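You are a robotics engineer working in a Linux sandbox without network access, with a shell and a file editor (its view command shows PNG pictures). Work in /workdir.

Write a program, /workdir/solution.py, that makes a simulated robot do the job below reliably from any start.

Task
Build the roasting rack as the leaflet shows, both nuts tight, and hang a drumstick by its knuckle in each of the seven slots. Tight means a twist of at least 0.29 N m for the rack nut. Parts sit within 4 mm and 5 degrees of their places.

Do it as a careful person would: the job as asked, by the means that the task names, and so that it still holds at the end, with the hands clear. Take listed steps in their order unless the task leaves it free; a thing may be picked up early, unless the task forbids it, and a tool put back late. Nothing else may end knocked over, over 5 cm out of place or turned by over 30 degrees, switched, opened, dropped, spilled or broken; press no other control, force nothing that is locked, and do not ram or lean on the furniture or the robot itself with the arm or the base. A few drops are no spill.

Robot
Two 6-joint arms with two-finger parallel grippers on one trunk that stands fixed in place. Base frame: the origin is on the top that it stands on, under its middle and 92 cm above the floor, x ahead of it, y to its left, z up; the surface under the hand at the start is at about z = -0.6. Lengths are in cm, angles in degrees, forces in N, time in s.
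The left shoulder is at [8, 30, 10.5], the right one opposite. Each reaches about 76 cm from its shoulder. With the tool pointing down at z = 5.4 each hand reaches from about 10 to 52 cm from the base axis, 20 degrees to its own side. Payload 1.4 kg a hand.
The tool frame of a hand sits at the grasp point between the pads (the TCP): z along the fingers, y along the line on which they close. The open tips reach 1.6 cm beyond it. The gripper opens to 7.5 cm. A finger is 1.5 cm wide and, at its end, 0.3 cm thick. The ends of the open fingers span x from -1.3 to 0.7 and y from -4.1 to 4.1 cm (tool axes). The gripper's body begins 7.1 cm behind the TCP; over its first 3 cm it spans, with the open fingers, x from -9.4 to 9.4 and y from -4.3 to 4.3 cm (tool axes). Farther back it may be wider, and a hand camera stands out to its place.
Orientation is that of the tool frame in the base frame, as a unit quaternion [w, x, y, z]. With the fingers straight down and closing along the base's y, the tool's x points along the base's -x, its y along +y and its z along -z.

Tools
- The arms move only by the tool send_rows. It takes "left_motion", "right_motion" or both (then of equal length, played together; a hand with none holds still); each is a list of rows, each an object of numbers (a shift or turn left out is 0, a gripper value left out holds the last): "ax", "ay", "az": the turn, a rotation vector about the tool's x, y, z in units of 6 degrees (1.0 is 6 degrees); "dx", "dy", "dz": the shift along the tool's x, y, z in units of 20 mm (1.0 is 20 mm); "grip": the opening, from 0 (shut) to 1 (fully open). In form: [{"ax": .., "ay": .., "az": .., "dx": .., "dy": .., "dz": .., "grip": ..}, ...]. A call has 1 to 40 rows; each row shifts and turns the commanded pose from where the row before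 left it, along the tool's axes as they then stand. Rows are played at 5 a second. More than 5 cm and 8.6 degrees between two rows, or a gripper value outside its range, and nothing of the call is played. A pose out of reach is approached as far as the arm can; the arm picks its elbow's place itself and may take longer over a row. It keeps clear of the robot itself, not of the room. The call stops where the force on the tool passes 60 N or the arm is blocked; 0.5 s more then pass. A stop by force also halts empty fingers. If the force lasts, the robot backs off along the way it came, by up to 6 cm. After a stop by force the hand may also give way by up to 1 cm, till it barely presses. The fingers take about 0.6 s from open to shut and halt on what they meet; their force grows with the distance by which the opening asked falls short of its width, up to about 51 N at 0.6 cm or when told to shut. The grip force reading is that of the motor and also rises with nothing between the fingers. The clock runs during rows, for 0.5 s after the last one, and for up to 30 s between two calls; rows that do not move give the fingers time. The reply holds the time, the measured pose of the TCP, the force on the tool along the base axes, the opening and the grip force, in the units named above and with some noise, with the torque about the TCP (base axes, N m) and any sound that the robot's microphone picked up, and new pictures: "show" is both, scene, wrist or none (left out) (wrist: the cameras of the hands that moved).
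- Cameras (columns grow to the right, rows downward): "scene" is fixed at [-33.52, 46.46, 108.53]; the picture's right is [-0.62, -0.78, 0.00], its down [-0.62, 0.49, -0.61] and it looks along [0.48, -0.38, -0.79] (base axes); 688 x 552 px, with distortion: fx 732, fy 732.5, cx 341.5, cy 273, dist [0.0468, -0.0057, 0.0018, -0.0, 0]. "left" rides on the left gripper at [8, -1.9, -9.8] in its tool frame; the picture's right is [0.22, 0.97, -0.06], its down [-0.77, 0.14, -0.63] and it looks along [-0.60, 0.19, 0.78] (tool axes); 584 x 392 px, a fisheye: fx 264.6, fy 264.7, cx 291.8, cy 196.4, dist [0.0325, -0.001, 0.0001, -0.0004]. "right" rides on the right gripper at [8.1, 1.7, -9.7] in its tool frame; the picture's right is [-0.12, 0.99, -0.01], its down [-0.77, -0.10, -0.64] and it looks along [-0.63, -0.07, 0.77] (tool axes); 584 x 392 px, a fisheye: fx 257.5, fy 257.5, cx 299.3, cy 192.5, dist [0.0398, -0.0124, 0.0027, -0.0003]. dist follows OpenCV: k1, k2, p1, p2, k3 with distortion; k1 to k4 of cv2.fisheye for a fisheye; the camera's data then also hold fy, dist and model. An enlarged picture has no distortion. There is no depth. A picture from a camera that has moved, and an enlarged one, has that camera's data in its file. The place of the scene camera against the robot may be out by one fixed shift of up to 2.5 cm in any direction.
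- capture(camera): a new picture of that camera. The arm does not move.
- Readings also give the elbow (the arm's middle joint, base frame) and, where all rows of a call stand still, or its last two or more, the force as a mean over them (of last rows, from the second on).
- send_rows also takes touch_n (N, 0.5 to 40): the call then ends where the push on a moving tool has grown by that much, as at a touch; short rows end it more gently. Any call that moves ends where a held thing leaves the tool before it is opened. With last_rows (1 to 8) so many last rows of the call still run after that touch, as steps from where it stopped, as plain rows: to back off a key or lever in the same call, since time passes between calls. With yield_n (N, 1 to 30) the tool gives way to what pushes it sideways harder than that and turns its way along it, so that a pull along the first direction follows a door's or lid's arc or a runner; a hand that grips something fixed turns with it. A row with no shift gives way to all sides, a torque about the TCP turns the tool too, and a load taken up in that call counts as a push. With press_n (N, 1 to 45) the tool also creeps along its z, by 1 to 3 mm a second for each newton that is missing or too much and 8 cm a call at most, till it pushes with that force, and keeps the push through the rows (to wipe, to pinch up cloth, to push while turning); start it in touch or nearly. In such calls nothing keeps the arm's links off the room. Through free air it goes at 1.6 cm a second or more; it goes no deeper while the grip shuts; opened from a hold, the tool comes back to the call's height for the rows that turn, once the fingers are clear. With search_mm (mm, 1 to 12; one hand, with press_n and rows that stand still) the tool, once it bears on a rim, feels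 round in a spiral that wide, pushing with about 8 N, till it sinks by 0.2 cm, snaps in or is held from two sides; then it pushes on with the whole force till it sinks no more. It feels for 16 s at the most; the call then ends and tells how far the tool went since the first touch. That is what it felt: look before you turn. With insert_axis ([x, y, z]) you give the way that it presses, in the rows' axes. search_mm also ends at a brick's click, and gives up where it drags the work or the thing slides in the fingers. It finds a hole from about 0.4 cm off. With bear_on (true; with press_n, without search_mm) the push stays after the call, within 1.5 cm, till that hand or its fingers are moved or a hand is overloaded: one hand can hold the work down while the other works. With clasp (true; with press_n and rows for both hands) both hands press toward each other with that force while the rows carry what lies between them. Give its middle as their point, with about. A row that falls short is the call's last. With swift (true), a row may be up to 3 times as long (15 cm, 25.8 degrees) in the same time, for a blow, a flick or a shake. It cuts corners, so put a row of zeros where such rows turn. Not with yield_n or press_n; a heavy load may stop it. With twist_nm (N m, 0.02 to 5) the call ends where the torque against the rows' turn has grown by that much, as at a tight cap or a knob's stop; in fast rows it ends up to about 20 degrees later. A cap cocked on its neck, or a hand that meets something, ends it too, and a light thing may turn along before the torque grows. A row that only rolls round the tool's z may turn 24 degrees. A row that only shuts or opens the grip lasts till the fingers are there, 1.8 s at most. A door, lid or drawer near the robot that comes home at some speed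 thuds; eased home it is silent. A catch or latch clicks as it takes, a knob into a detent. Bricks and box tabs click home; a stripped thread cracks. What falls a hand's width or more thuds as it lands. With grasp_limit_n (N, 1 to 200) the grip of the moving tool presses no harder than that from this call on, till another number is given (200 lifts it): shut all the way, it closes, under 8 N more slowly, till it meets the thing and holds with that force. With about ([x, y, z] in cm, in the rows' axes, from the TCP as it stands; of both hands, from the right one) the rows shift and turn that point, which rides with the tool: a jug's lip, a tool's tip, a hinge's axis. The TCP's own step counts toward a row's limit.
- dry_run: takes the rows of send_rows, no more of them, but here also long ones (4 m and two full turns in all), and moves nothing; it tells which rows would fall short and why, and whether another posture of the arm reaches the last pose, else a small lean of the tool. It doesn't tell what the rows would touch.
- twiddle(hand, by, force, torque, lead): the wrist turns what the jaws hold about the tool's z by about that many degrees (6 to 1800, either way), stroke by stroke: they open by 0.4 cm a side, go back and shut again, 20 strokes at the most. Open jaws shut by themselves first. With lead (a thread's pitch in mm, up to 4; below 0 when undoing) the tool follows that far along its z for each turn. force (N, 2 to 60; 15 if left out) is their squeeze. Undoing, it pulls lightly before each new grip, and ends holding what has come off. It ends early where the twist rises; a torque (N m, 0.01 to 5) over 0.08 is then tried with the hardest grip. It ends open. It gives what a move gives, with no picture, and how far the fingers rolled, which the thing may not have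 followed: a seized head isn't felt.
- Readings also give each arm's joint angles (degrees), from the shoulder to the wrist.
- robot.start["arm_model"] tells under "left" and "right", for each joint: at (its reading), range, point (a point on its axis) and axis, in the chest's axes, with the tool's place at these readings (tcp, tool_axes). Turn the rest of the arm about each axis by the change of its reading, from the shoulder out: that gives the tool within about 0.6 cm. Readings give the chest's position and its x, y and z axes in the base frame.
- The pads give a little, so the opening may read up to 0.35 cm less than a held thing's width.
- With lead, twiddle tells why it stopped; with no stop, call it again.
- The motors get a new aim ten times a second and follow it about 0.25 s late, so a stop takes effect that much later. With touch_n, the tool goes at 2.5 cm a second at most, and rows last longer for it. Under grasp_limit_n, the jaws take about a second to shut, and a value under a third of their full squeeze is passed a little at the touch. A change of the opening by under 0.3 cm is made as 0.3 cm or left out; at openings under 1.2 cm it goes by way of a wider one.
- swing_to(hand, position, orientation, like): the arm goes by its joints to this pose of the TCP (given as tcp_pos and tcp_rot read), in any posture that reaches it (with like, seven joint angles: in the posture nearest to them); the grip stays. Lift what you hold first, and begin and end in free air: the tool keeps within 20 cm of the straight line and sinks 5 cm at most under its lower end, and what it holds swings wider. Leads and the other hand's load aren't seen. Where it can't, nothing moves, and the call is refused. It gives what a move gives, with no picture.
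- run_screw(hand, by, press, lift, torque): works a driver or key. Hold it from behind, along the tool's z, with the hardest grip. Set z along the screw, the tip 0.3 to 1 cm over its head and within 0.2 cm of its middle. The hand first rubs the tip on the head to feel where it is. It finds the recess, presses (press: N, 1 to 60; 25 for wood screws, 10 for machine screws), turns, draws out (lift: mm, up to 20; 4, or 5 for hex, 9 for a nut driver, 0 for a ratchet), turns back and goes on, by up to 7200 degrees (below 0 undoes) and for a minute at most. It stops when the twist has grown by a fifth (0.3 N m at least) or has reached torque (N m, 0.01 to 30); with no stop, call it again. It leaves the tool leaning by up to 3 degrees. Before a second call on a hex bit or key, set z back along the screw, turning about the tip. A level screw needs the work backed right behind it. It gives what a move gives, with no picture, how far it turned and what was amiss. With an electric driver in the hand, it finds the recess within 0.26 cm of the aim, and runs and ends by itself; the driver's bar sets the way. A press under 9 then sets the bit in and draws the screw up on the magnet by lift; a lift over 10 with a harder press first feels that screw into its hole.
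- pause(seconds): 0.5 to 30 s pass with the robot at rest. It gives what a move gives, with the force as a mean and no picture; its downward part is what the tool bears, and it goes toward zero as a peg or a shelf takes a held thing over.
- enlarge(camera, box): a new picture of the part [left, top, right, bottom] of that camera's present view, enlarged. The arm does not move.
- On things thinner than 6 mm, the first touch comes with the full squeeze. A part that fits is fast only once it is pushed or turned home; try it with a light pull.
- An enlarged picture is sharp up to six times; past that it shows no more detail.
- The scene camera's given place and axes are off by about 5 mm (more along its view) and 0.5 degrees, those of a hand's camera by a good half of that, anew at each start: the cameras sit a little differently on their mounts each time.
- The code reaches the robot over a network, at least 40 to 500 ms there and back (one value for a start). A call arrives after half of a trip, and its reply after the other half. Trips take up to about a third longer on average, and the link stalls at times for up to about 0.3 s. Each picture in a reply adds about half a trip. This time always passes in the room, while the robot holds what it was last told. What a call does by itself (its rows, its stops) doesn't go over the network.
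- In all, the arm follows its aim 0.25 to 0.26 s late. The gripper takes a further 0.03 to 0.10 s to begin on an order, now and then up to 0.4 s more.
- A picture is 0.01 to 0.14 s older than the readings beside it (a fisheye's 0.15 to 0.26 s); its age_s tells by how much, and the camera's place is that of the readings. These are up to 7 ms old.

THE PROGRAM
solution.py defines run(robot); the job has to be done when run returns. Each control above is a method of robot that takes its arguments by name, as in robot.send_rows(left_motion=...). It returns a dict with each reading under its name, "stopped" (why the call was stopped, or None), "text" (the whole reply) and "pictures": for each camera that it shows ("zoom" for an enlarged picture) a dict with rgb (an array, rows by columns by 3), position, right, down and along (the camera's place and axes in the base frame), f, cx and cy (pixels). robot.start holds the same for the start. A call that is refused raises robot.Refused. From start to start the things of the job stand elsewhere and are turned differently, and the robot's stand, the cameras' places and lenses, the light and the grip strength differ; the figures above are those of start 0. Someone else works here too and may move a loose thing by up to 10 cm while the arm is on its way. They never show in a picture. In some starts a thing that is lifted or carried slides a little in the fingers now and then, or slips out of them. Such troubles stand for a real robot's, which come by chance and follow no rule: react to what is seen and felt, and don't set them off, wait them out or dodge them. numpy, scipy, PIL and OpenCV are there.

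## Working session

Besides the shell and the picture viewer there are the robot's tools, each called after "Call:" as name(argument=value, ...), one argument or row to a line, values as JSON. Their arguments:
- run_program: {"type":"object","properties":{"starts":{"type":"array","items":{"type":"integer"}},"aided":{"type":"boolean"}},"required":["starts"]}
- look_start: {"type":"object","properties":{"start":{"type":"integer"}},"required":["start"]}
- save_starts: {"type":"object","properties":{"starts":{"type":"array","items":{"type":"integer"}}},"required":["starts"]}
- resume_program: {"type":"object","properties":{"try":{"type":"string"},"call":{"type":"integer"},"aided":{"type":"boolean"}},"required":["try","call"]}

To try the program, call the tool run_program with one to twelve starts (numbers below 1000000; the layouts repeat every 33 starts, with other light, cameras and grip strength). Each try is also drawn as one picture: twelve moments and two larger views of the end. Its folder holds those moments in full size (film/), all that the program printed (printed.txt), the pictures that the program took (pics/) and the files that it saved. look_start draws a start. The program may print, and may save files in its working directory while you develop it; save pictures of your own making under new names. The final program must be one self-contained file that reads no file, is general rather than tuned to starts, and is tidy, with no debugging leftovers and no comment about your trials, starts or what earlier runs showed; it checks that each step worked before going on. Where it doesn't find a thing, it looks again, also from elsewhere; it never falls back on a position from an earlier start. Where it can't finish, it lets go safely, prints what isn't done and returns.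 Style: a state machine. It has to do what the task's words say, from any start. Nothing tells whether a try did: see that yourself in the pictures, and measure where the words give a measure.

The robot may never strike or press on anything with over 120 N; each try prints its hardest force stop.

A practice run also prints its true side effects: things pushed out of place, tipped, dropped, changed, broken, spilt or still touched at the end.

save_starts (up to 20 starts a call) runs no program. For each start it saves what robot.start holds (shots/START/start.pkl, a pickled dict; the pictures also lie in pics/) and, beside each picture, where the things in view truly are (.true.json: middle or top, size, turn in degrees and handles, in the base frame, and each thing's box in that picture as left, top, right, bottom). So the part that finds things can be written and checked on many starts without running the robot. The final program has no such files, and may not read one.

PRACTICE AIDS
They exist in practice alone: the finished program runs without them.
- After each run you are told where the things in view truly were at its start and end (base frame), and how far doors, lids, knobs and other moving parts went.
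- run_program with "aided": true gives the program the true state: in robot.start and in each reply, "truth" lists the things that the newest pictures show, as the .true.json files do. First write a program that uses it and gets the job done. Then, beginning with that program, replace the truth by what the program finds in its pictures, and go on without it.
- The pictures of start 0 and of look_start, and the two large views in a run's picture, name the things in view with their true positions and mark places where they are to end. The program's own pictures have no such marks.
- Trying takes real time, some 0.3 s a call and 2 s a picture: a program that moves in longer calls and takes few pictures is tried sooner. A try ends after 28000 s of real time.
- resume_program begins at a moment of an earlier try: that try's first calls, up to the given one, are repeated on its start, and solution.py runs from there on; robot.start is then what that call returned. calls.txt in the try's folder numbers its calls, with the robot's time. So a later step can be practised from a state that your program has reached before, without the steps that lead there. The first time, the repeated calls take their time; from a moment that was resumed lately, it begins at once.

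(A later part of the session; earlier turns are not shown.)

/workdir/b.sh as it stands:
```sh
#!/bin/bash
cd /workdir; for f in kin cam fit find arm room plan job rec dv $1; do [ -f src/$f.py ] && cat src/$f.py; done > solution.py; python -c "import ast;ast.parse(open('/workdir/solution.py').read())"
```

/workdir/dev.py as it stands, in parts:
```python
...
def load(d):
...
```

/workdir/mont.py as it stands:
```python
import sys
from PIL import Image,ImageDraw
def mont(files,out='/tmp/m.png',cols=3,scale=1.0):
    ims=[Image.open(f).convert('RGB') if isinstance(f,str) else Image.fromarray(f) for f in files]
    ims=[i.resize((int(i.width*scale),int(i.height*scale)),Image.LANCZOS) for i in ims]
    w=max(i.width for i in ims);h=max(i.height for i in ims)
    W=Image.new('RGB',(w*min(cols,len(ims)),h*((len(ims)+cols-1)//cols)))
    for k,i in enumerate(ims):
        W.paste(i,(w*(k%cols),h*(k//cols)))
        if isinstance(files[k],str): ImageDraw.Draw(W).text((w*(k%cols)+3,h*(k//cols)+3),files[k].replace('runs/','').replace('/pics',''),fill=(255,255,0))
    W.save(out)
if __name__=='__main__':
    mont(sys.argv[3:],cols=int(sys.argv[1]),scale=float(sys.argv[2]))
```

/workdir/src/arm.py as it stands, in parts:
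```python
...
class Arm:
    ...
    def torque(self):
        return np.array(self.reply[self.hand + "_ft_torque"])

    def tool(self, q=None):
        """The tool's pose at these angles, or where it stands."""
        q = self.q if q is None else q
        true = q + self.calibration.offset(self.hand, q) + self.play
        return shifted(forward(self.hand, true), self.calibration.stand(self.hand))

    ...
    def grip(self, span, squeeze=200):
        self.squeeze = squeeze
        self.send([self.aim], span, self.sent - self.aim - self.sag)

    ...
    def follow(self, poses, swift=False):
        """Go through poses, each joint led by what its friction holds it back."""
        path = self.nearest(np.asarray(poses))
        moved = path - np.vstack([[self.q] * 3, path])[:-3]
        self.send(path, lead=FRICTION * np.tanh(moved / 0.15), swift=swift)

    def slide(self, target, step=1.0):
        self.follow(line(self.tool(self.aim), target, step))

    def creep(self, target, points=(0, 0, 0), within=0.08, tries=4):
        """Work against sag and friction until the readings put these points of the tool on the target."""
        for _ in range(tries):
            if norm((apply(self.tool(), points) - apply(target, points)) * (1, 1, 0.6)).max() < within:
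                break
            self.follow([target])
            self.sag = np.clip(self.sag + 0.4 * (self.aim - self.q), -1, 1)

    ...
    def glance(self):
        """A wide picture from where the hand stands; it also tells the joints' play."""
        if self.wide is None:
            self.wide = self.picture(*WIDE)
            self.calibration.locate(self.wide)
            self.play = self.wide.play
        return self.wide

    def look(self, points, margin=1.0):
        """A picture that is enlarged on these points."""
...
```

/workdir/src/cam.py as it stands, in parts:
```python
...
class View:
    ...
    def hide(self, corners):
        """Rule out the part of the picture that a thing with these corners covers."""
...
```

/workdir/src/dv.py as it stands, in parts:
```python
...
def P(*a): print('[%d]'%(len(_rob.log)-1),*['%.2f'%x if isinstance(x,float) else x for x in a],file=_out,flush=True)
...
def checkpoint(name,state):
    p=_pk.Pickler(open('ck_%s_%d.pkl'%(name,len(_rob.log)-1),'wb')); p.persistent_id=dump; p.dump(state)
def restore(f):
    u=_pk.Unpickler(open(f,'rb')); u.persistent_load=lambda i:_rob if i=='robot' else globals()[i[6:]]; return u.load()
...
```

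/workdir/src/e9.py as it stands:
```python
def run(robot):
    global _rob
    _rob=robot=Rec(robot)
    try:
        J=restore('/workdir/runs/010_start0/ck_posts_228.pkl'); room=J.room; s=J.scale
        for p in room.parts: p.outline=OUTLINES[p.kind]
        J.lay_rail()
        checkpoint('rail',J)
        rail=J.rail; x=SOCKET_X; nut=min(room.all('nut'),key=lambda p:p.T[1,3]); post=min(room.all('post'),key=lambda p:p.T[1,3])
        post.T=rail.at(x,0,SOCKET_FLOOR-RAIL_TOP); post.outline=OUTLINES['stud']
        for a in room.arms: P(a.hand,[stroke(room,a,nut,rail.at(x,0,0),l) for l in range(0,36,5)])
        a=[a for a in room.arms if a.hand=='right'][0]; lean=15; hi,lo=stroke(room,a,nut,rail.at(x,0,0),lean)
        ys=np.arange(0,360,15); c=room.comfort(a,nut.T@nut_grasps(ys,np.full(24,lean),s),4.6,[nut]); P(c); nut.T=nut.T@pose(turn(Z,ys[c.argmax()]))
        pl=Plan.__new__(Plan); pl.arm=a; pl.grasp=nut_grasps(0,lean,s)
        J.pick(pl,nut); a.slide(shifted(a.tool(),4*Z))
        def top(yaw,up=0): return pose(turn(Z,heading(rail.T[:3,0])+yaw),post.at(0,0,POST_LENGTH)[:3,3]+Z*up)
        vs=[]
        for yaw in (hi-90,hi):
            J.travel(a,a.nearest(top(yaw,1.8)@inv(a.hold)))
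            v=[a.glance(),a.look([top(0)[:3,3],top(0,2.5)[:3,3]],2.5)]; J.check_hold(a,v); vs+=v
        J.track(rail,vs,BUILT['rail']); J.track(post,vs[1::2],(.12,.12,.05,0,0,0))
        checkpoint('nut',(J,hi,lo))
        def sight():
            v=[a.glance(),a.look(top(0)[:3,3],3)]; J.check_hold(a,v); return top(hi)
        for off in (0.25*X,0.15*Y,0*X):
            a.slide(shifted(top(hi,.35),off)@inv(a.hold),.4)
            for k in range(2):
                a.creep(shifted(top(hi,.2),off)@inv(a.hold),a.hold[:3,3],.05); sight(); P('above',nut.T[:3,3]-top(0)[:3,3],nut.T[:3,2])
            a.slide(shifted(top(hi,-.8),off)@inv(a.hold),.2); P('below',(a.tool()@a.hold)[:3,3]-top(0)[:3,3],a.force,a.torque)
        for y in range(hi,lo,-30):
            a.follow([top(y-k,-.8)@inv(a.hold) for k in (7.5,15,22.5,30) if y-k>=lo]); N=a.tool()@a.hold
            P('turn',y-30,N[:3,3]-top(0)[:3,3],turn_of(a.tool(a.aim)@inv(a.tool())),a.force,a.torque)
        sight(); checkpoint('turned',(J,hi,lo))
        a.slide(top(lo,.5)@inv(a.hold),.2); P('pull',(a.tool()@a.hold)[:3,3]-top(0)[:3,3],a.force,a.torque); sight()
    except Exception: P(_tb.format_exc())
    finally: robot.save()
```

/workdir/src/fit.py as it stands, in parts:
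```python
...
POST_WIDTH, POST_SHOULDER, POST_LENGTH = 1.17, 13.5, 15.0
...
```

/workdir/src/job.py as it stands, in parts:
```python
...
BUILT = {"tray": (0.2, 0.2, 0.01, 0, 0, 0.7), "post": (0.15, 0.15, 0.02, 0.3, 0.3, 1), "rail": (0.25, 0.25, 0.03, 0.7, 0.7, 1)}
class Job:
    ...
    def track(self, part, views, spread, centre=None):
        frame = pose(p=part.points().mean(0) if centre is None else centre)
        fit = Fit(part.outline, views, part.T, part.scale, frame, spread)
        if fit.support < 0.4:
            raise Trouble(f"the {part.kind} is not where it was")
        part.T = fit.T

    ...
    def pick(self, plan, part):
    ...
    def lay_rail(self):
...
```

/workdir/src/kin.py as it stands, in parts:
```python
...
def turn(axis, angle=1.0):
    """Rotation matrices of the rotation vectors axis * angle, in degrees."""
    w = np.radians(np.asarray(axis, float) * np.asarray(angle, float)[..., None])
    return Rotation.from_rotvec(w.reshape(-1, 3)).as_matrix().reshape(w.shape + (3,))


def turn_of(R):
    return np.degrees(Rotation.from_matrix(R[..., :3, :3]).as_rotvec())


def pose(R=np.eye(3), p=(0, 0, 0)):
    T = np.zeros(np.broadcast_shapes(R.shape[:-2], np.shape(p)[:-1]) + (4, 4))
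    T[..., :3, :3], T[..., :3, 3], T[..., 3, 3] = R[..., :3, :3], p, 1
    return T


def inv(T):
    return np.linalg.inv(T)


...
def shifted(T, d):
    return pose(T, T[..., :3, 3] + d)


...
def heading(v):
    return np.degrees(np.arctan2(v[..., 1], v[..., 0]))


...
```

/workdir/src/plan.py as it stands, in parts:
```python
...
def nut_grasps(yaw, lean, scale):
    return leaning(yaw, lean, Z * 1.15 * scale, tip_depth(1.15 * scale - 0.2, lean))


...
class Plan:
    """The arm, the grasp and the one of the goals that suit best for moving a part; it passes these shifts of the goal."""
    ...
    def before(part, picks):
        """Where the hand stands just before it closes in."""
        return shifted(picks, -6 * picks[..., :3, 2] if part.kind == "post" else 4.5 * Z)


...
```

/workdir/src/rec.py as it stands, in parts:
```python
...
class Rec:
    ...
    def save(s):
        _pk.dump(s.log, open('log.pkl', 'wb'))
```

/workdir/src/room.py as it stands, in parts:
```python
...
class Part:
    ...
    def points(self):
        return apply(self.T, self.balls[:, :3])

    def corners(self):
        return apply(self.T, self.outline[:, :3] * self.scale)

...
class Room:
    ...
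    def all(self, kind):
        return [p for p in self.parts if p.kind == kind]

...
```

```bash
cd /workdir && ls runs/013_start0/*.pkl; sed -n '/home/,$p' runs/013_start0/out.txt | sed 's/np.int64//g' | cut -c1-170 | head -60
```

```text
runs/013_start0/ck_nut_60.pkl
runs/013_start0/ck_rail_40.pkl
runs/013_start0/ck_turned_103.pkl
runs/013_start0/log.pkl
[35] home [ 0.01  0.18 -1.49 -0.09  0.17 -1.45] [ 0.8 -2.5  4.2]
[40]   fit10 ['rail'] [19.97  3.72 13.88] d [-0.   -0.29  0.02] [-0.17  0.48 -0.09] sup 0.82 0.51 152 L
[40] rail [ 0.1  -0.05 14.27] [-0.18 -0.12 -0.22]
[40] left [(0, 0), (0, 0), (0, 0), ((-300), (-390)), ((-290), (-400)), ((-280), (-400)), ((-280), (-410)), ((-280), (-410))]
[40] right [((-110), (-150)), ((-140), (-300)), ((-140), (-300)), ((-140), (-300)), ((-140), (-290)), ((-140), (-290)), ((-140), (-290)), ((-150), (-290))]
[40] [ 1.    1.    1.    1.    1.    1.    1.    1.   -0.15 -1.4  -2.64 -3.85 -5.04 -4.09 -2.89 -1.66 -0.41  0.86  1.    1.    1.    1.    1.    1.  ]
[45]   fit11 ['nut'] [36.35  0.18  0.76] d [-0.    0.01 -0.  ] [ 0. -0. -0.] sup 1.00 0.59 40 L
[50] miss [-0.1  -0.   -0.04] [ 0.1  0.2 -0.5] 4.48 sag [0.16 0.03 0.11 0.07 0.   0.07]
[51] open 2.45 [-0.21 -0.76  0.25]
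[53]   fit12 ['nut'] [36.36  0.15  0.76] d [ 0.01 -0.03 -0.  ] [ 0. -0. -0.] sup 0.96 0.50 24 L
[53] hold [ 0.05 -0.02  0.02] [-0.08  0.03 -0.13]
[57]   fit13 ['nut'] [21.02 -7.52 16.64] d [-0.    0.02  0.05] [-0.02 -0.21 -0.01] sup 0.91 0.58 44 LL
[60]   fit14 ['nut'] [20.6  -8.13 16.72] d [-0.05 -0.01 -0.  ] [ 0.02 -0.13 -0.  ] sup 0.89 0.50 45 LL
[60]   fit15 ['rail'] [19.99  3.78 13.84] d [ 0.02  0.06 -0.04] [ 0.09 -0.66  0.06] sup 0.78 0.44 309 LLLL
[60]   fit16 ['stud'] [20.76 -7.91  0.5 ] d [ 0.06  0.11 -0.01] [-0.  0. -0.] sup 0.86 0.46 86 LL
[67]   fit17 ['nut'] [20.95 -7.86 15.18] d [ 0.01 -0.01  0.03] [ 0.02 -0.03  0.01] sup 0.84 0.48 45 LL
[67] above [0.15 0.03 0.12] [ 0. -0.  1.]
[73]   fit18 ['nut'] [21.16 -7.86 15.27] d [0.01 0.04 0.06] [-0.03 -0.14 -0.02] sup 0.85 0.49 48 LL
[73] above [0.36 0.03 0.21] [-0. -0.  1.]
[74] below [ 0.34  0.07 -0.19] [-0.2 -0.1  3.9] [-0.01  0.02  0.02]
[80]   fit19 ['nut'] [20.72 -7.93 15.2 ] d [-0.04 -0.04 -0.  ] [ 0.07 -0.19  0.02] sup 0.90 0.48 49 LL
[80] above [-0.08 -0.04  0.14] [0.01 0.01 1.  ]
[84]   fit20 ['nut'] [20.85 -7.76 15.18] d [-0.01  0.03  0.02] [ 0.01 -0.33 -0.03] sup 0.82 0.49 49 LL
[84] above [0.04 0.13 0.12] [ 0. -0.  1.]
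[85] below [-0.07  0.08 -0.66] [0.4 0.9 1.6] [0.01 0.02 0.01]
[91]   fit21 ['nut'] [20.69 -7.79 15.19] d [-0.01 -0.    0.02] [ 0.03 -0.28 -0.01] sup 0.86 0.51 49 LL
[91] above [-0.11  0.1   0.13] [ 0.01 -0.    1.  ]
[94]   fit22 ['nut'] [20.69 -7.8  15.21] d [-0.04  0.01  0.  ] [ 0.01 -0.07 -0.01] sup 0.88 0.48 49 LL
[94] above [-0.12  0.09  0.15] [ 0.01 -0.    1.  ]
[95] below [-0.14  0.13 -0.72] [0.  2.5 1.8] [ 0.03  0.07 -0.03]
[96] turn -170 [-0.11  0.13 -0.71] [-0.59  0.   -0.46] [1.  1.2 1.5] [-0.01  0.01  0.07]
[97] turn -200 [-0.09  0.11 -0.7 ] [-0.77  0.28 -0.45] [0.9 2.2 1. ] [0.01 0.07 0.07]
[98] turn -230 [ 0.03  0.09 -0.74] [-0.52  0.3  -0.47] [ 0.8 -0.2  0.9] [-0.02  0.01  0.11]
[99] turn -260 [ 0.08  0.04 -0.74] [-0.19  0.27 -0.17] [-1.  -1.7 -0.1] [0.01 0.01 0.03]
[100] turn -290 [ 0.09 -0.08 -0.75] [-0.03  0.2  -0.25] [ 0.2 -2.3 -1.7] [-0.02 -0.04  0.05]
[101] turn -320 [ 0.04 -0.09 -0.75] [ 0.01  0.24 -0.55] [ 1.3 -1.4 -0.9] [-0.04 -0.04  0.03]
[103]   fit23 ['nut'] [20.9  -8.02 14.32] d [ 0.01 -0.02  0.02] [ 0.05 -0.33  0.  ] sup 0.77 0.43 47 LL
[104] pull [ 0.13 -0.08  0.02] [-0.8 -0.9 -2.5] [ 0.06 -0.09  0.02]
[106]   fit24 ['nut'] [20.94 -7.94 15.05] d [0.02 0.01 0.03] [ 0.02 -0.29 -0.02] sup 0.84 0.46 49 LL
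```

```bash
cd /workdir && python mont.py 2 0.75 runs/013_start0/fit016.jpg runs/013_start0/fit018.jpg runs/013_start0/fit023.jpg runs/013_start0/fit024.jpg
```

```text
(no output)
```

View /tmp/m.png

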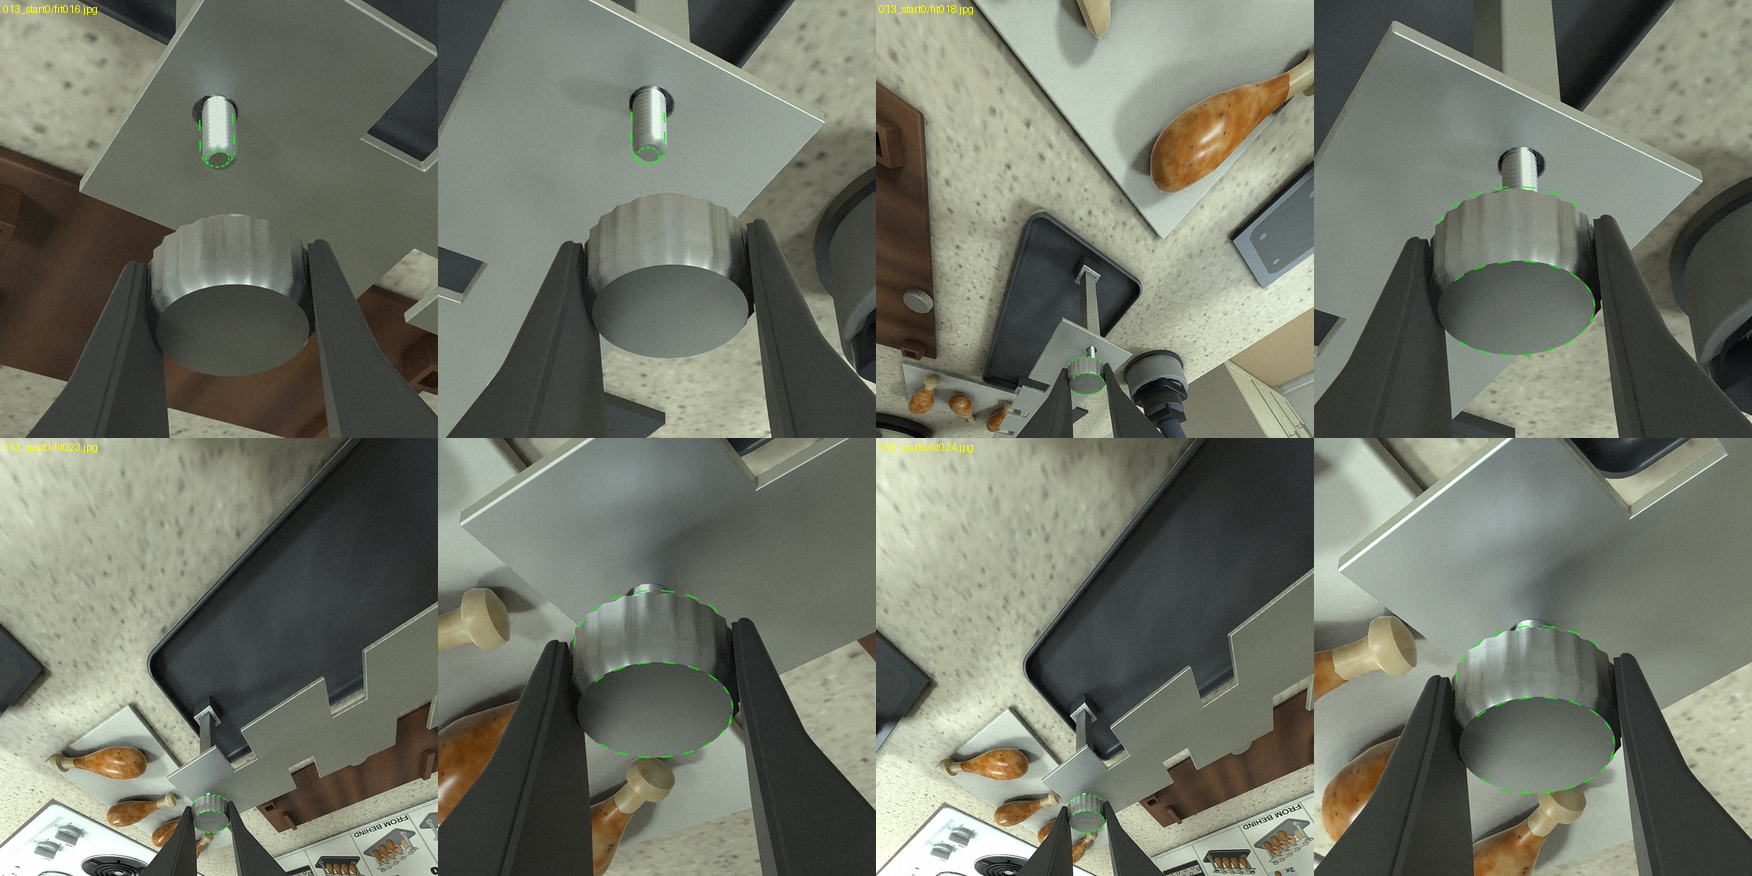

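```bash
cd /workdir
cat > src/e10.py <<'E'

def run(robot):
    global _rob
    _rob=robot=Rec(robot)
    try:
        J,hi,lo=restore('/workdir/runs/013_start0/ck_turned_103.pkl'); room=J.room; s=J.scale
        rail=J.rail; tray=J.tray; a=[a for a in room.arms if a.hand=='right'][0]; nut=a.load; post=min(room.all('post'),key=lambda p:p.T[1,3])
        c=post.at(0,0,POST_LENGTH)[:3,3]; G=nut_grasps(0,15,s); h0=heading(rail.T[:3,0]); z=-.75
        def at(yaw,up=0): return pose(turn(Z,h0+np.asarray(yaw,float)),c+Z*(z+up))@G
        done=False
        for n in range(16):
            a.grip(3.7); a.follow(at(np.linspace(lo,hi,11)[1:]),True); a.creep(at(hi),within=.1)
            v=[a.glance(),a.look(nut.points(),3)]; J.track(nut,v,(.15,.15,.06,0,0,0))
            for w in v: w.hide(nut.corners())
            J.track(rail,v,BUILT['rail']); P('stroke',n,'nut',(inv(rail.T)@nut.T)[:3,3],nut.T[:3,3]-c)
            checkpoint('s%d'%n,(J,hi,lo,z))
            a.grip(0,12)
            for y in range(hi,lo,-40):
                a.follow(at(y-np.array([13.3,26.7,40]),-.6),True)
                P('   turn',y-40,a.opening,(a.tool()@inv(G))[:3,3]-c,turn_of(a.tool(a.aim)@inv(a.tool())),a.force,a.torque)
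                if a.torque[2]>.2: done=True; break
            z-=.045
            if done: break
        v=[a.glance(),a.look(nut.points(),3)]; J.track(rail,v,BUILT['rail']); J.track(tray,v,BUILT['tray'])
        checkpoint('end',(J,hi,lo,z))
    except Exception: P(_tb.format_exc())
    finally: robot.save()
E
./b.sh e10
```

```text
(no output)
```

Call:
resume_program(
  try="013_start0",
  call=380,
)

```text
start 0: the program ran to its end; ended at 429 s after 6 calls; force stops 0; side effects: the hand isn't clear of roast rail; picture: runs/014_start0/film.png
truly, at the start (base frame, cm): drip tray middle [19.9, 4.0, 0.8], turned -86.0 degrees; rack post middle [35.7, 14.2, 7.4], turned 99.0 degrees; rack post middle [40.1, -5.6, 7.4], turned 109.0 degrees; slotted rail middle [44.0, 5.9, 1.4], turned 98.0 degrees; chicken drumstick middle [19.0, 28.9, 1.7], turned -3.0 degrees; chicken drumstick middle [26.0, 29.9, 1.7], turned -157.0 degrees; chicken drumstick middle [33.1, 27.6, 1.7], turned -6.0 degrees; chicken drumstick middle [18.7, -21.8, 1.8], turned -28.0 degrees; chicken drumstick middle [27.4, -24.1, 1.8], turned 166.0 degrees; chicken drumstick middle [34.1, -22.9, 1.8], turned -168.0 degrees; chicken drumstick middle [42.5, -24.4, 1.8], turned -156.0 degrees; rack nut middle [35.1, 6.3, 1.0], turned -66.0 degrees; rack nut middle [36.4, 0.5, 1.0], turned 43.0 degrees; long chicken board middle [31.5, -22.6, -0.2], turned -93.0 degrees; short chicken board middle [26.0, 28.3, -0.3], turned -86.0 degrees; front left burner knob middle [26.5, -43.4, 0.1], turned to 0.0 degrees (shut 0.0, open 180.0)
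truly, at the end (base frame, cm): drip tray middle [19.2, 4.9, 0.8], turned -88.0 degrees; rack post middle [18.9, 16.7, 7.1], turned 92.0 degrees; rack post middle [19.5, -6.9, 7.1], turned 92.0 degrees; slotted rail middle [19.2, 4.8, 13.0], turned -89.0 degrees; chicken drumstick middle [19.0, 28.9, 1.7], turned -3.0 degrees; chicken drumstick middle [26.0, 29.9, 1.7], turned -157.0 degrees; chicken drumstick middle [33.1, 27.6, 1.7], turned -6.0 degrees; chicken drumstick middle [18.7, -21.8, 1.8], turned -28.0 degrees; chicken drumstick middle [27.4, -24.1, 1.8], turned 166.0 degrees; chicken drumstick middle [34.1, -22.9, 1.8], turned -168.0 degrees; chicken drumstick middle [42.5, -24.4, 1.8], turned -156.0 degrees; rack nut middle [35.1, 6.3, 1.0], turned -66.0 degrees; rack nut middle [36.2, 0.4, 1.0], turned 42.0 degrees; long chicken board middle [31.5, -22.6, -0.2], turned -93.0 degrees; kettle lid middle [39.6, 53.9, 20.8], turned to -0.0 degrees (shut 0.0, open 82.0); rack parts board middle [41.0, 5.2, 0.7], turned -83.0 degrees
truly, parts that move: front left burner knob turns from 0 (shut) to 180 (open) degrees: 0 at the start, 0 to 0 on the way, 0 at the end; kettle lid turns from 0 (shut) to 82 (open) degrees: -0 at the start, -0 to -0 on the way, -0 at the end
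```

```bash
cd /workdir && ls runs/014_start0/ | grep pkl | tr '\n' ' '; grep -v fit runs/014_start0/out.txt | cut -c1-170 | tail -70; tail -3 runs/014_start0/out.txt
```

```text
log.pkl [6] Traceback (most recent call last):
  File "solution.py", line 1177, in run
    v=[a.glance(),a.look(nut.points(),3)]; J.track(nut,v,(.15,.15,.06,0,0,0))
                                           ~~~~~~~^^^^^^^^^^^^^^^^^^^^^^^^^^^
  File "solution.py", line 1011, in track
    raise Trouble(f"the {part.kind} is not where it was")
<run_path>.Trouble: the nut is not where it was

    raise Trouble(f"the {part.kind} is not where it was")
<run_path>.Trouble: the nut is not where it was
```

View /workdir/runs/014_start0/film.png

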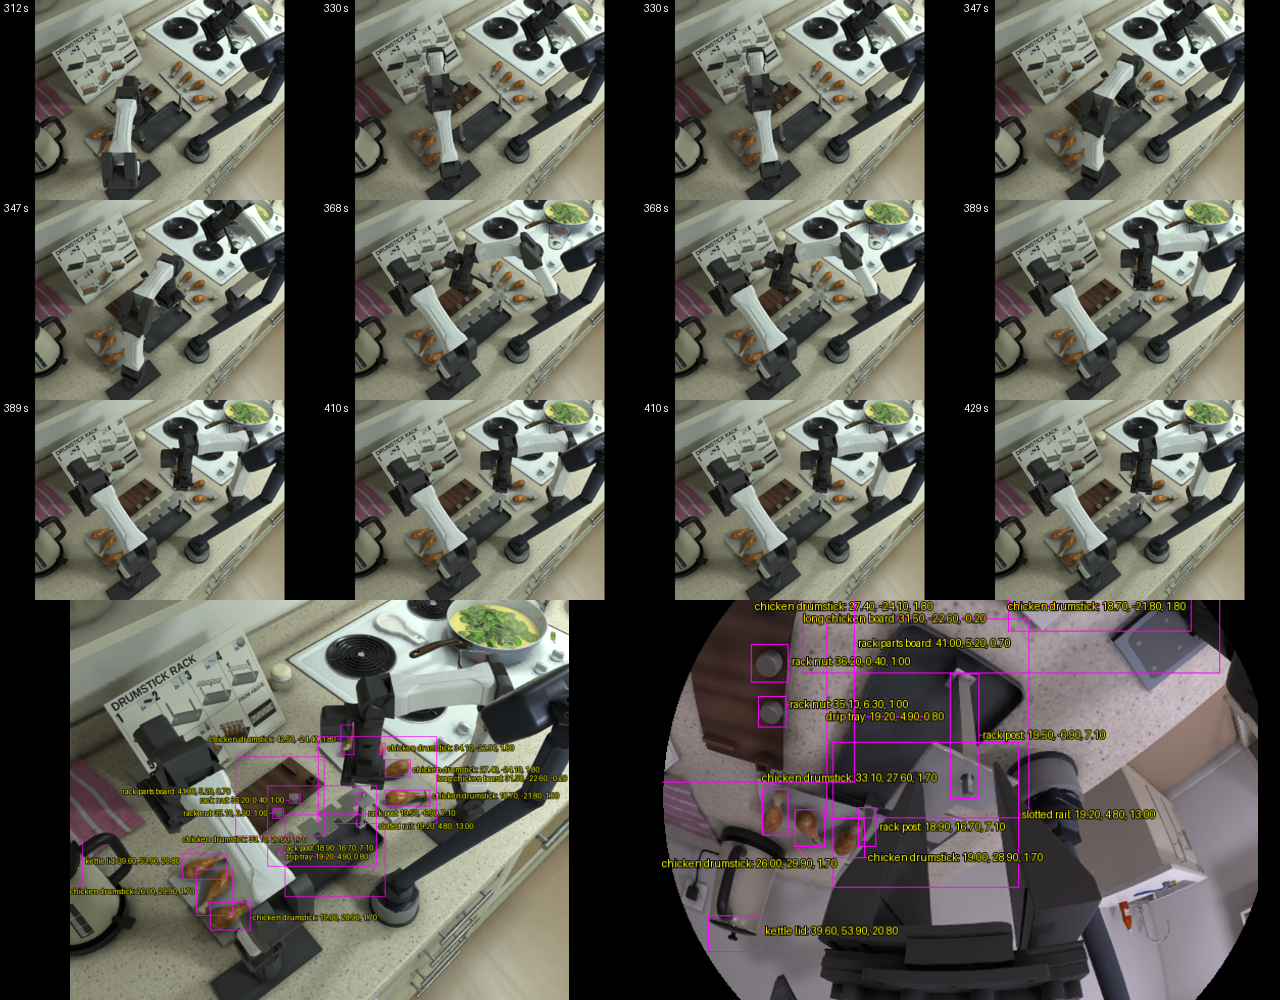

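```bash
cd /workdir && diff <(head -381 runs/013_start0/calls.txt) <(head -381 runs/014_start0/calls.txt) | head; tail -8 runs/014_start0/calls.txt; python - <<'E'
import pickle
a=pickle.load(open('runs/013_start0/log.pkl','rb')); b=pickle.load(open('runs/014_start0/log.pkl','rb'))
print(a[101][2]['text']); print(b[0][2].get('text')); print(b[1][2]['text'])
E
```

```text
319,381c319,381
< 319 363.8 s send_rows
< 320 368.2 s send_rows
< 321 368.3 s enlarge
< 322 368.4 s enlarge
< 323 370.6 s send_rows
< 324 371.4 s send_rows
< 325 372.2 s send_rows
< 326 373.0 s send_rows
< 327 373.8 s send_rows
379 423.0 s enlarge
380 423.2 s enlarge
381 424.4 s send_rows
382 427.0 s send_rows
383 427.8 s send_rows
384 428.6 s send_rows
385 428.7 s enlarge
386 429.0 s enlarge
clock: 422.2
left_tcp_pos: [26.61, 30.02, 28.66]
left_tcp_rot: [0.262, 0.007, 0.965, -0.002]
left_wrist_force: [0.4, -0.9, 1.3]
left_ft_torque: [0.02, -0.01, 0.01]
left_opening: 5.06
left_finger_force: 0.1
left_joint angles: [-0.3, -19.9, 0.0, 83.5, 86.1, 89.5, -0.9]
left_elbow: [-1.0, 29.99, 35.3]
right_tcp_pos: [20.22, -7.3, 16.09]
right_tcp_rot: [0.102, 0.204, 0.974, -0.01]
right_wrist_force: [1.3, -1.4, -0.9]
right_ft_torque: [-0.04, -0.04, 0.03]
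right_opening: 2.45
right_finger_force: 24.6
right_joint angles: [55.8, -1.8, 0.0, 97.0, 81.4, 101.2, 79.2]
right_elbow: [6.69, -28.99, 36.91]
right joints allow a turn about the tool's z of: [30.0, -210.0]
chest position: [0.0, 0.01, 10.5]
chest axes: [[1.0, 0.0, 0.0], [0.0, 1.0, 0.0], [0.0, 0.0, 1.0]]
4.52 times; it has an f, cx and cy of its own
clock: 424.4
left_tcp_pos: [26.51, 29.99, 28.64]
left_tcp_rot: [0.261, 0.006, 0.965, -0.002]
left_wrist_force: [-0.9, -0.6, -1.4]
left_mean force: [0.1, -0.05, 0.05]
left_ft_torque: [0.0, 0.01, 0.01]
left_opening: 5.06
left_finger_force: 0.1
left_joint angles: [-0.2, -20.0, 0.0, 83.5, 86.3, 89.5, -0.8]
left_elbow: [-0.99, 30.0, 35.3]
right_tcp_pos: [19.9, -8.35, 15.7]
right_tcp_rot: [0.097, 0.202, 0.974, -0.037]
right_wrist_force: [-0.3, -3.1, -0.9]
right_mean force: [-0.51, -2.87, -0.78]
right_ft_torque: [0.01, -0.01, 0.02]
right_opening: 3.69
right_finger_force: 0.1
right_joint angles: [55.6, -1.3, 0.0, 97.4, 83.5, 101.9, 78.9]
right_elbow: [6.82, -28.92, 36.89]
right joints allow a turn about the tool's z of: [30.0, -210.0]
chest position: [0.0, 0.01, 10.5]
chest axes: [[1.0, 0.0, 0.0], [0.0, 1.0, 0.0], [0.0, 0.0, 1.0]]
```

```bash
cd /workdir && paste <(sed -n '315,340p' runs/013_start0/calls.txt) <(sed -n '315,340p' runs/014_start0/calls.txt)
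```

```text
315 356.1 s send_rows	315 356.1 s send_rows
316 356.2 s enlarge	316 356.2 s enlarge
317 356.4 s enlarge	317 356.4 s enlarge
318 357.7 s send_rows	318 357.7 s send_rows
319 363.8 s send_rows	319 363.9 s send_rows
320 368.2 s send_rows	320 368.3 s send_rows
321 368.3 s enlarge	321 368.4 s enlarge
322 368.4 s enlarge	322 368.5 s enlarge
323 370.6 s send_rows	323 370.7 s send_rows
324 371.4 s send_rows	324 371.5 s send_rows
325 372.2 s send_rows	325 372.3 s send_rows
326 373.0 s send_rows	326 373.1 s send_rows
327 373.8 s send_rows	327 373.9 s send_rows
328 375.4 s send_rows	328 375.5 s send_rows
329 375.6 s enlarge	329 375.7 s enlarge
330 375.7 s enlarge	330 375.8 s enlarge
331 377.6 s send_rows	331 378.2 s send_rows
332 381.5 s send_rows	332 382.1 s send_rows
333 381.6 s enlarge	333 382.2 s enlarge
334 381.8 s enlarge	334 382.4 s enlarge
335 388.0 s send_rows	335 388.6 s send_rows
336 388.1 s enlarge	336 388.7 s enlarge
337 388.4 s enlarge	337 388.9 s enlarge
338 390.4 s send_rows	338 391.0 s send_rows
339 391.2 s send_rows	339 391.8 s send_rows
340 392.0 s send_rows	340 392.5 s send_rows
```

```bash
cd /workdir && python - <<'E'
a=open('src/e9.py').read(); b=open('src/e10.py').read()
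a=a.replace("runs/010_start0/ck_posts_228","runs/013_start0/ck_rail_40").replace("        J.lay_rail()\n        checkpoint('rail',J)\n","").replace("for off in (0.25*X,0.15*Y,0*X):","for off in (0*X,):")
a=a[:a.index("        sight(); checkpoint('turned'")]+"        sight()\n"+b[b.index("        c=post.at("):]
open('src/e11.py','w').write(a)
E
./b.sh e11
```

```text
(no output)
```

Call:
resume_program(
  try="013_start0",
  call=317,
)

```text
start 0: the program ran to its end; ended at 378 s after 14 calls; force stops 0; side effects: the hand isn't clear of roast rail; picture: runs/015_start0/film.png
truly, at the start (base frame, cm): drip tray middle [19.9, 4.0, 0.8], turned -86.0 degrees; rack post middle [35.7, 14.2, 7.4], turned 99.0 degrees; rack post middle [40.1, -5.6, 7.4], turned 109.0 degrees; slotted rail middle [44.0, 5.9, 1.4], turned 98.0 degrees; chicken drumstick middle [19.0, 28.9, 1.7], turned -3.0 degrees; chicken drumstick middle [26.0, 29.9, 1.7], turned -157.0 degrees; chicken drumstick middle [33.1, 27.6, 1.7], turned -6.0 degrees; chicken drumstick middle [18.7, -21.8, 1.8], turned -28.0 degrees; chicken drumstick middle [27.4, -24.1, 1.8], turned 166.0 degrees; chicken drumstick middle [34.1, -22.9, 1.8], turned -168.0 degrees; chicken drumstick middle [42.5, -24.4, 1.8], turned -156.0 degrees; rack nut middle [35.1, 6.3, 1.0], turned -66.0 degrees; rack nut middle [36.4, 0.5, 1.0], turned 43.0 degrees; long chicken board middle [31.5, -22.6, -0.2], turned -93.0 degrees; short chicken board middle [26.0, 28.3, -0.3], turned -86.0 degrees; front left burner knob middle [26.5, -43.4, 0.1], turned to 0.0 degrees (shut 0.0, open 180.0)
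truly, at the end (base frame, cm): drip tray middle [19.9, 4.0, 0.8], turned -86.0 degrees; rack post middle [19.1, 15.8, 7.1], turned 94.0 degrees; rack post middle [20.9, -7.7, 7.1], turned 96.0 degrees; slotted rail middle [20.0, 3.9, 13.0], turned -86.0 degrees; chicken drumstick middle [19.0, 28.9, 1.7], turned -3.0 degrees; chicken drumstick middle [26.0, 29.9, 1.7], turned -157.0 degrees; chicken drumstick middle [33.1, 27.6, 1.7], turned -6.0 degrees; chicken drumstick middle [18.7, -21.8, 1.8], turned -28.0 degrees; chicken drumstick middle [27.4, -24.1, 1.8], turned 166.0 degrees; chicken drumstick middle [34.1, -22.9, 1.8], turned -168.0 degrees; chicken drumstick middle [42.5, -24.4, 1.8], turned -156.0 degrees; rack nut middle [35.1, 6.4, 1.0], turned -66.0 degrees; rack nut middle [36.4, 0.4, 1.0], turned 43.0 degrees; rack parts board middle [41.0, 5.2, 0.7], turned -83.0 degrees; long chicken board middle [31.5, -22.6, -0.2], turned -93.0 degrees; kettle lid middle [39.6, 53.9, 20.8], turned to -0.0 degrees (shut 0.0, open 82.0)
truly, parts that move: front left burner knob turns from 0 (shut) to 180 (open) degrees: 0 at the start, 0 to 0 on the way, 0 at the end; kettle lid turns from 0 (shut) to 82 (open) degrees: -0 at the start, -0 to -0 on the way, -0 at the end
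```

```bash
cd /workdir && ls runs/015_start0/ | grep pkl | tr '\n' ' '; grep -v fit runs/015_start0/out.txt | tail -n +4 | cut -c1-170 | tail -75; tail -3 runs/015_start0/out.txt
```

```text
log.pkl [10] miss [0.09 0.03 0.1 ] [ 2.8  2.6 -0.1] 4.48 sag [ 0.14 -0.16  0.23  0.03 -0.07 -0.05]
[11] open 2.47 [1.45 1.1  0.33]
[13] hold [-0.18  0.02 -0.32] [-0.16 -0.34  0.13]
[14] Traceback (most recent call last):
  File "solution.py", line 1178, in run
    J.pick(pl,nut); a.slide(shifted(a.tool(),4*Z))
                    ~~~~~~~^^^^^^^^^^^^^^^^^^^^^^^
  File "solution.py", line 724, in slide
    self.follow(line(self.tool(self.aim), target, step))
    ~~~~~~~~~~~^^^^^^^^^^^^^^^^^^^^^^^^^^^^^^^^^^^^^^^^^
  File "solution.py", line 721, in follow
    self.send(path, lead=FRICTION * np.tanh(moved / 0.15), swift=swift)
    ~~~~~~~~~^^^^^^^^^^^^^^^^^^^^^^^^^^^^^^^^^^^^^^^^^^^^^^^^^^^^^^^^^^
  File "solution.py", line 694, in send
    raise Trouble(why)
<run_path>.Trouble: stopped in row 4 (right hand): the held thing left the tool; the commanded pose is now the measured one

    raise Trouble(why)
<run_path>.Trouble: stopped in row 4 (right hand): the held thing left the tool; the commanded pose is now the measured one
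```

```bash
cd /workdir && grep fit runs/015_start0/out.txt; python mont.py 4 0.8 runs/015_start0/fit001.jpg runs/015_start0/fit002.jpg runs/013_start0/fit011.jpg runs/013_start0/fit012.jpg; python - <<'E'
import pickle
b=pickle.load(open('/workdir/runs/015_start0/log.pkl','rb'))
for i in (11,14): print([l for l in b[i][2]['text'].split('\n') if not l.startswith(('left','chest'))])
E
```

```text
[5]   fit1 ['nut'] [36.38  0.18  0.77] d [0.03 0.01 0.  ] [ 0. -0. -0.] sup 1.00 0.58 40 L
[13]   fit2 ['nut'] [36.32  0.17  0.76] d [-0.06 -0.   -0.  ] [-0. -0. -0.] sup 1.00 0.49 24 L
['clock: 375.4', 'right_tcp_pos: [35.87, 0.44, 2.11]', 'right_tcp_rot: [0.119, -0.366, 0.921, 0.068]', 'right_wrist_force: [1.2, 0.1, -0.5]', 'right_mean force: [1.45, 1.1, 0.33]', 'right_ft_torque: [0.0, 0.0, 0.01]', 'right_opening: 2.47', 'right_finger_force: 25.0', 'right_joint angles: [44.7, 32.1, 0.0, 86.4, 45.9, 88.1, 1.6]', 'right_elbow: [17.38, -18.69, 32.89]', "right joints allow a turn about the tool's z of: [120.0, -120.0]"]
['clock: 378.0', 'right_tcp_pos: [35.97, 0.42, 5.88]', 'right_tcp_rot: [0.117, -0.365, 0.921, 0.066]', 'right_wrist_force: [-1.5, -1.3, -1.0]', 'right_ft_torque: [0.01, 0.01, -0.01]', 'right_opening: 0.0', 'right_finger_force: 33.7', 'right_joint angles: [44.6, 30.8, 0.0, 79.8, 54.0, 88.2, 1.6]', 'right_elbow: [17.02, -19.1, 33.2]', "right joints allow a turn about the tool's z of: [120.0, -120.0]", 'stopped in row 4 (right hand): the held thing left the tool; the commanded pose is now the measured one']
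```

View /tmp/m.png

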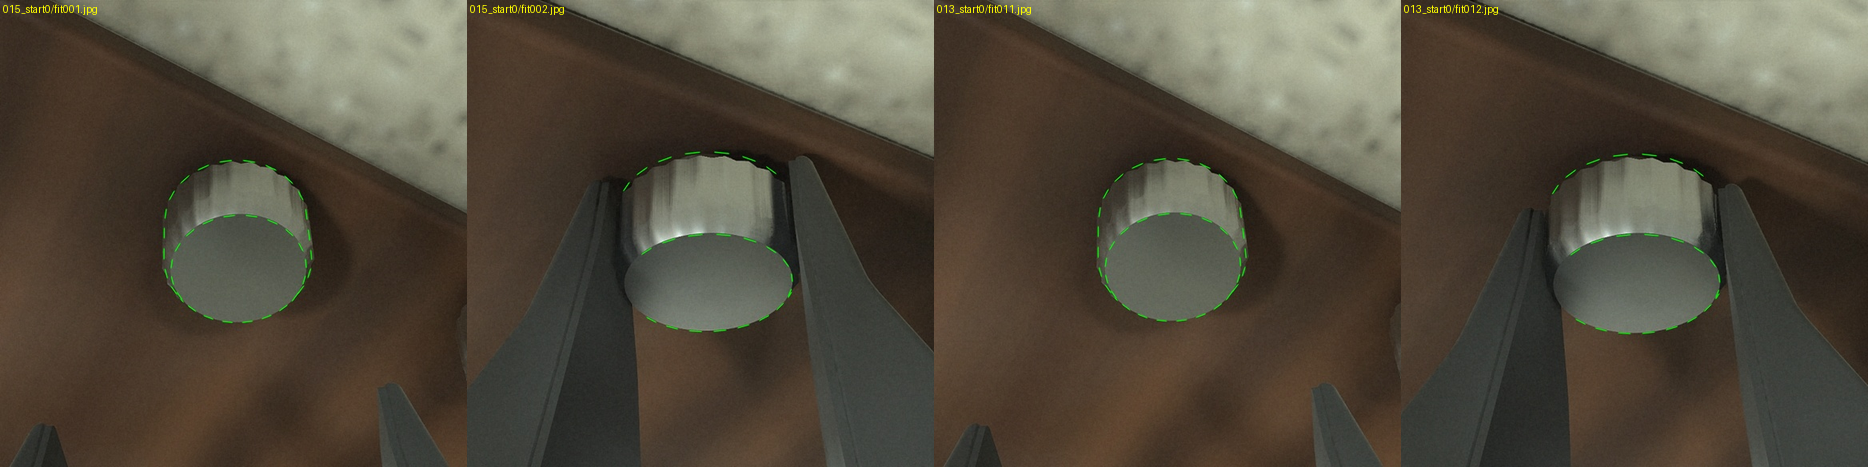

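```bash
cd /workdir && python - <<'E'
a=open('src/e11.py').read()
a=a.replace("        J.pick(pl,nut); a.slide(shifted(a.tool(),4*Z))\n","""        for k in range(4):
            try: J.pick(pl,nut); a.slide(shifted(a.tool(),4*Z),.5); break
            except Trouble as t: P(t); a.load=None; a.slide(Plan.before(nut,nut.T@pl.grasp))
""")
open('src/e11.py','w').write(a)
E
./b.sh e11
```

```text
(no output)
```

Call:
resume_program(
  try="013_start0",
  call=317,
)

```text
start 0: the program ran to its end; ended at 591 s after 198 calls; force stops 0; side effects: roast nut is still touched; roast rail is still touched; picture: runs/016_start0/film.png
truly, at the start (base frame, cm): drip tray middle [19.9, 4.0, 0.8], turned -86.0 degrees; rack post middle [35.7, 14.2, 7.4], turned 99.0 degrees; rack post middle [40.1, -5.6, 7.4], turned 109.0 degrees; slotted rail middle [44.0, 5.9, 1.4], turned 98.0 degrees; chicken drumstick middle [19.0, 28.9, 1.7], turned -3.0 degrees; chicken drumstick middle [26.0, 29.9, 1.7], turned -157.0 degrees; chicken drumstick middle [33.1, 27.6, 1.7], turned -6.0 degrees; chicken drumstick middle [18.7, -21.8, 1.8], turned -28.0 degrees; chicken drumstick middle [27.4, -24.1, 1.8], turned 166.0 degrees; chicken drumstick middle [34.1, -22.9, 1.8], turned -168.0 degrees; chicken drumstick middle [42.5, -24.4, 1.8], turned -156.0 degrees; rack nut middle [35.1, 6.3, 1.0], turned -66.0 degrees; rack nut middle [36.4, 0.5, 1.0], turned 43.0 degrees; long chicken board middle [31.5, -22.6, -0.2], turned -93.0 degrees; short chicken board middle [26.0, 28.3, -0.3], turned -86.0 degrees; front left burner knob middle [26.5, -43.4, 0.1], turned to 0.0 degrees (shut 0.0, open 180.0)
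truly, at the end (base frame, cm): drip tray middle [20.0, 4.0, 0.8], turned -86.0 degrees; rack post middle [19.3, 15.8, 7.1], turned 94.0 degrees; rack post middle [20.8, -7.7, 7.0], turned 90.0 degrees; slotted rail middle [20.2, 4.1, 13.1], turned -87.0 degrees; chicken drumstick middle [19.0, 28.9, 1.7], turned -3.0 degrees; chicken drumstick middle [26.0, 29.9, 1.7], turned -157.0 degrees; chicken drumstick middle [33.1, 27.6, 1.7], turned -6.0 degrees; chicken drumstick middle [18.7, -21.8, 1.8], turned -28.0 degrees; chicken drumstick middle [27.4, -24.1, 1.8], turned 166.0 degrees; chicken drumstick middle [34.1, -22.9, 1.8], turned -168.0 degrees; chicken drumstick middle [42.5, -24.4, 1.8], turned -156.0 degrees; rack nut middle [35.1, 6.4, 1.0], turned -66.0 degrees; rack nut middle [20.8, -7.8, 14.0], turned -6.0 degrees; long chicken board middle [31.5, -22.6, -0.2], turned -93.0 degrees; rack parts board middle [41.0, 5.2, 0.7], turned -83.0 degrees; kettle lid middle [39.6, 53.9, 20.8], turned to -0.0 degrees (shut 0.0, open 82.0)
truly, parts that move: front left burner knob turns from 0 (shut) to 180 (open) degrees: 0 at the start, 0 to 0 on the way, 0 at the end; kettle lid turns from 0 (shut) to 82 (open) degrees: -0 at the start, -0 to -0 on the way, -0 at the end
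```

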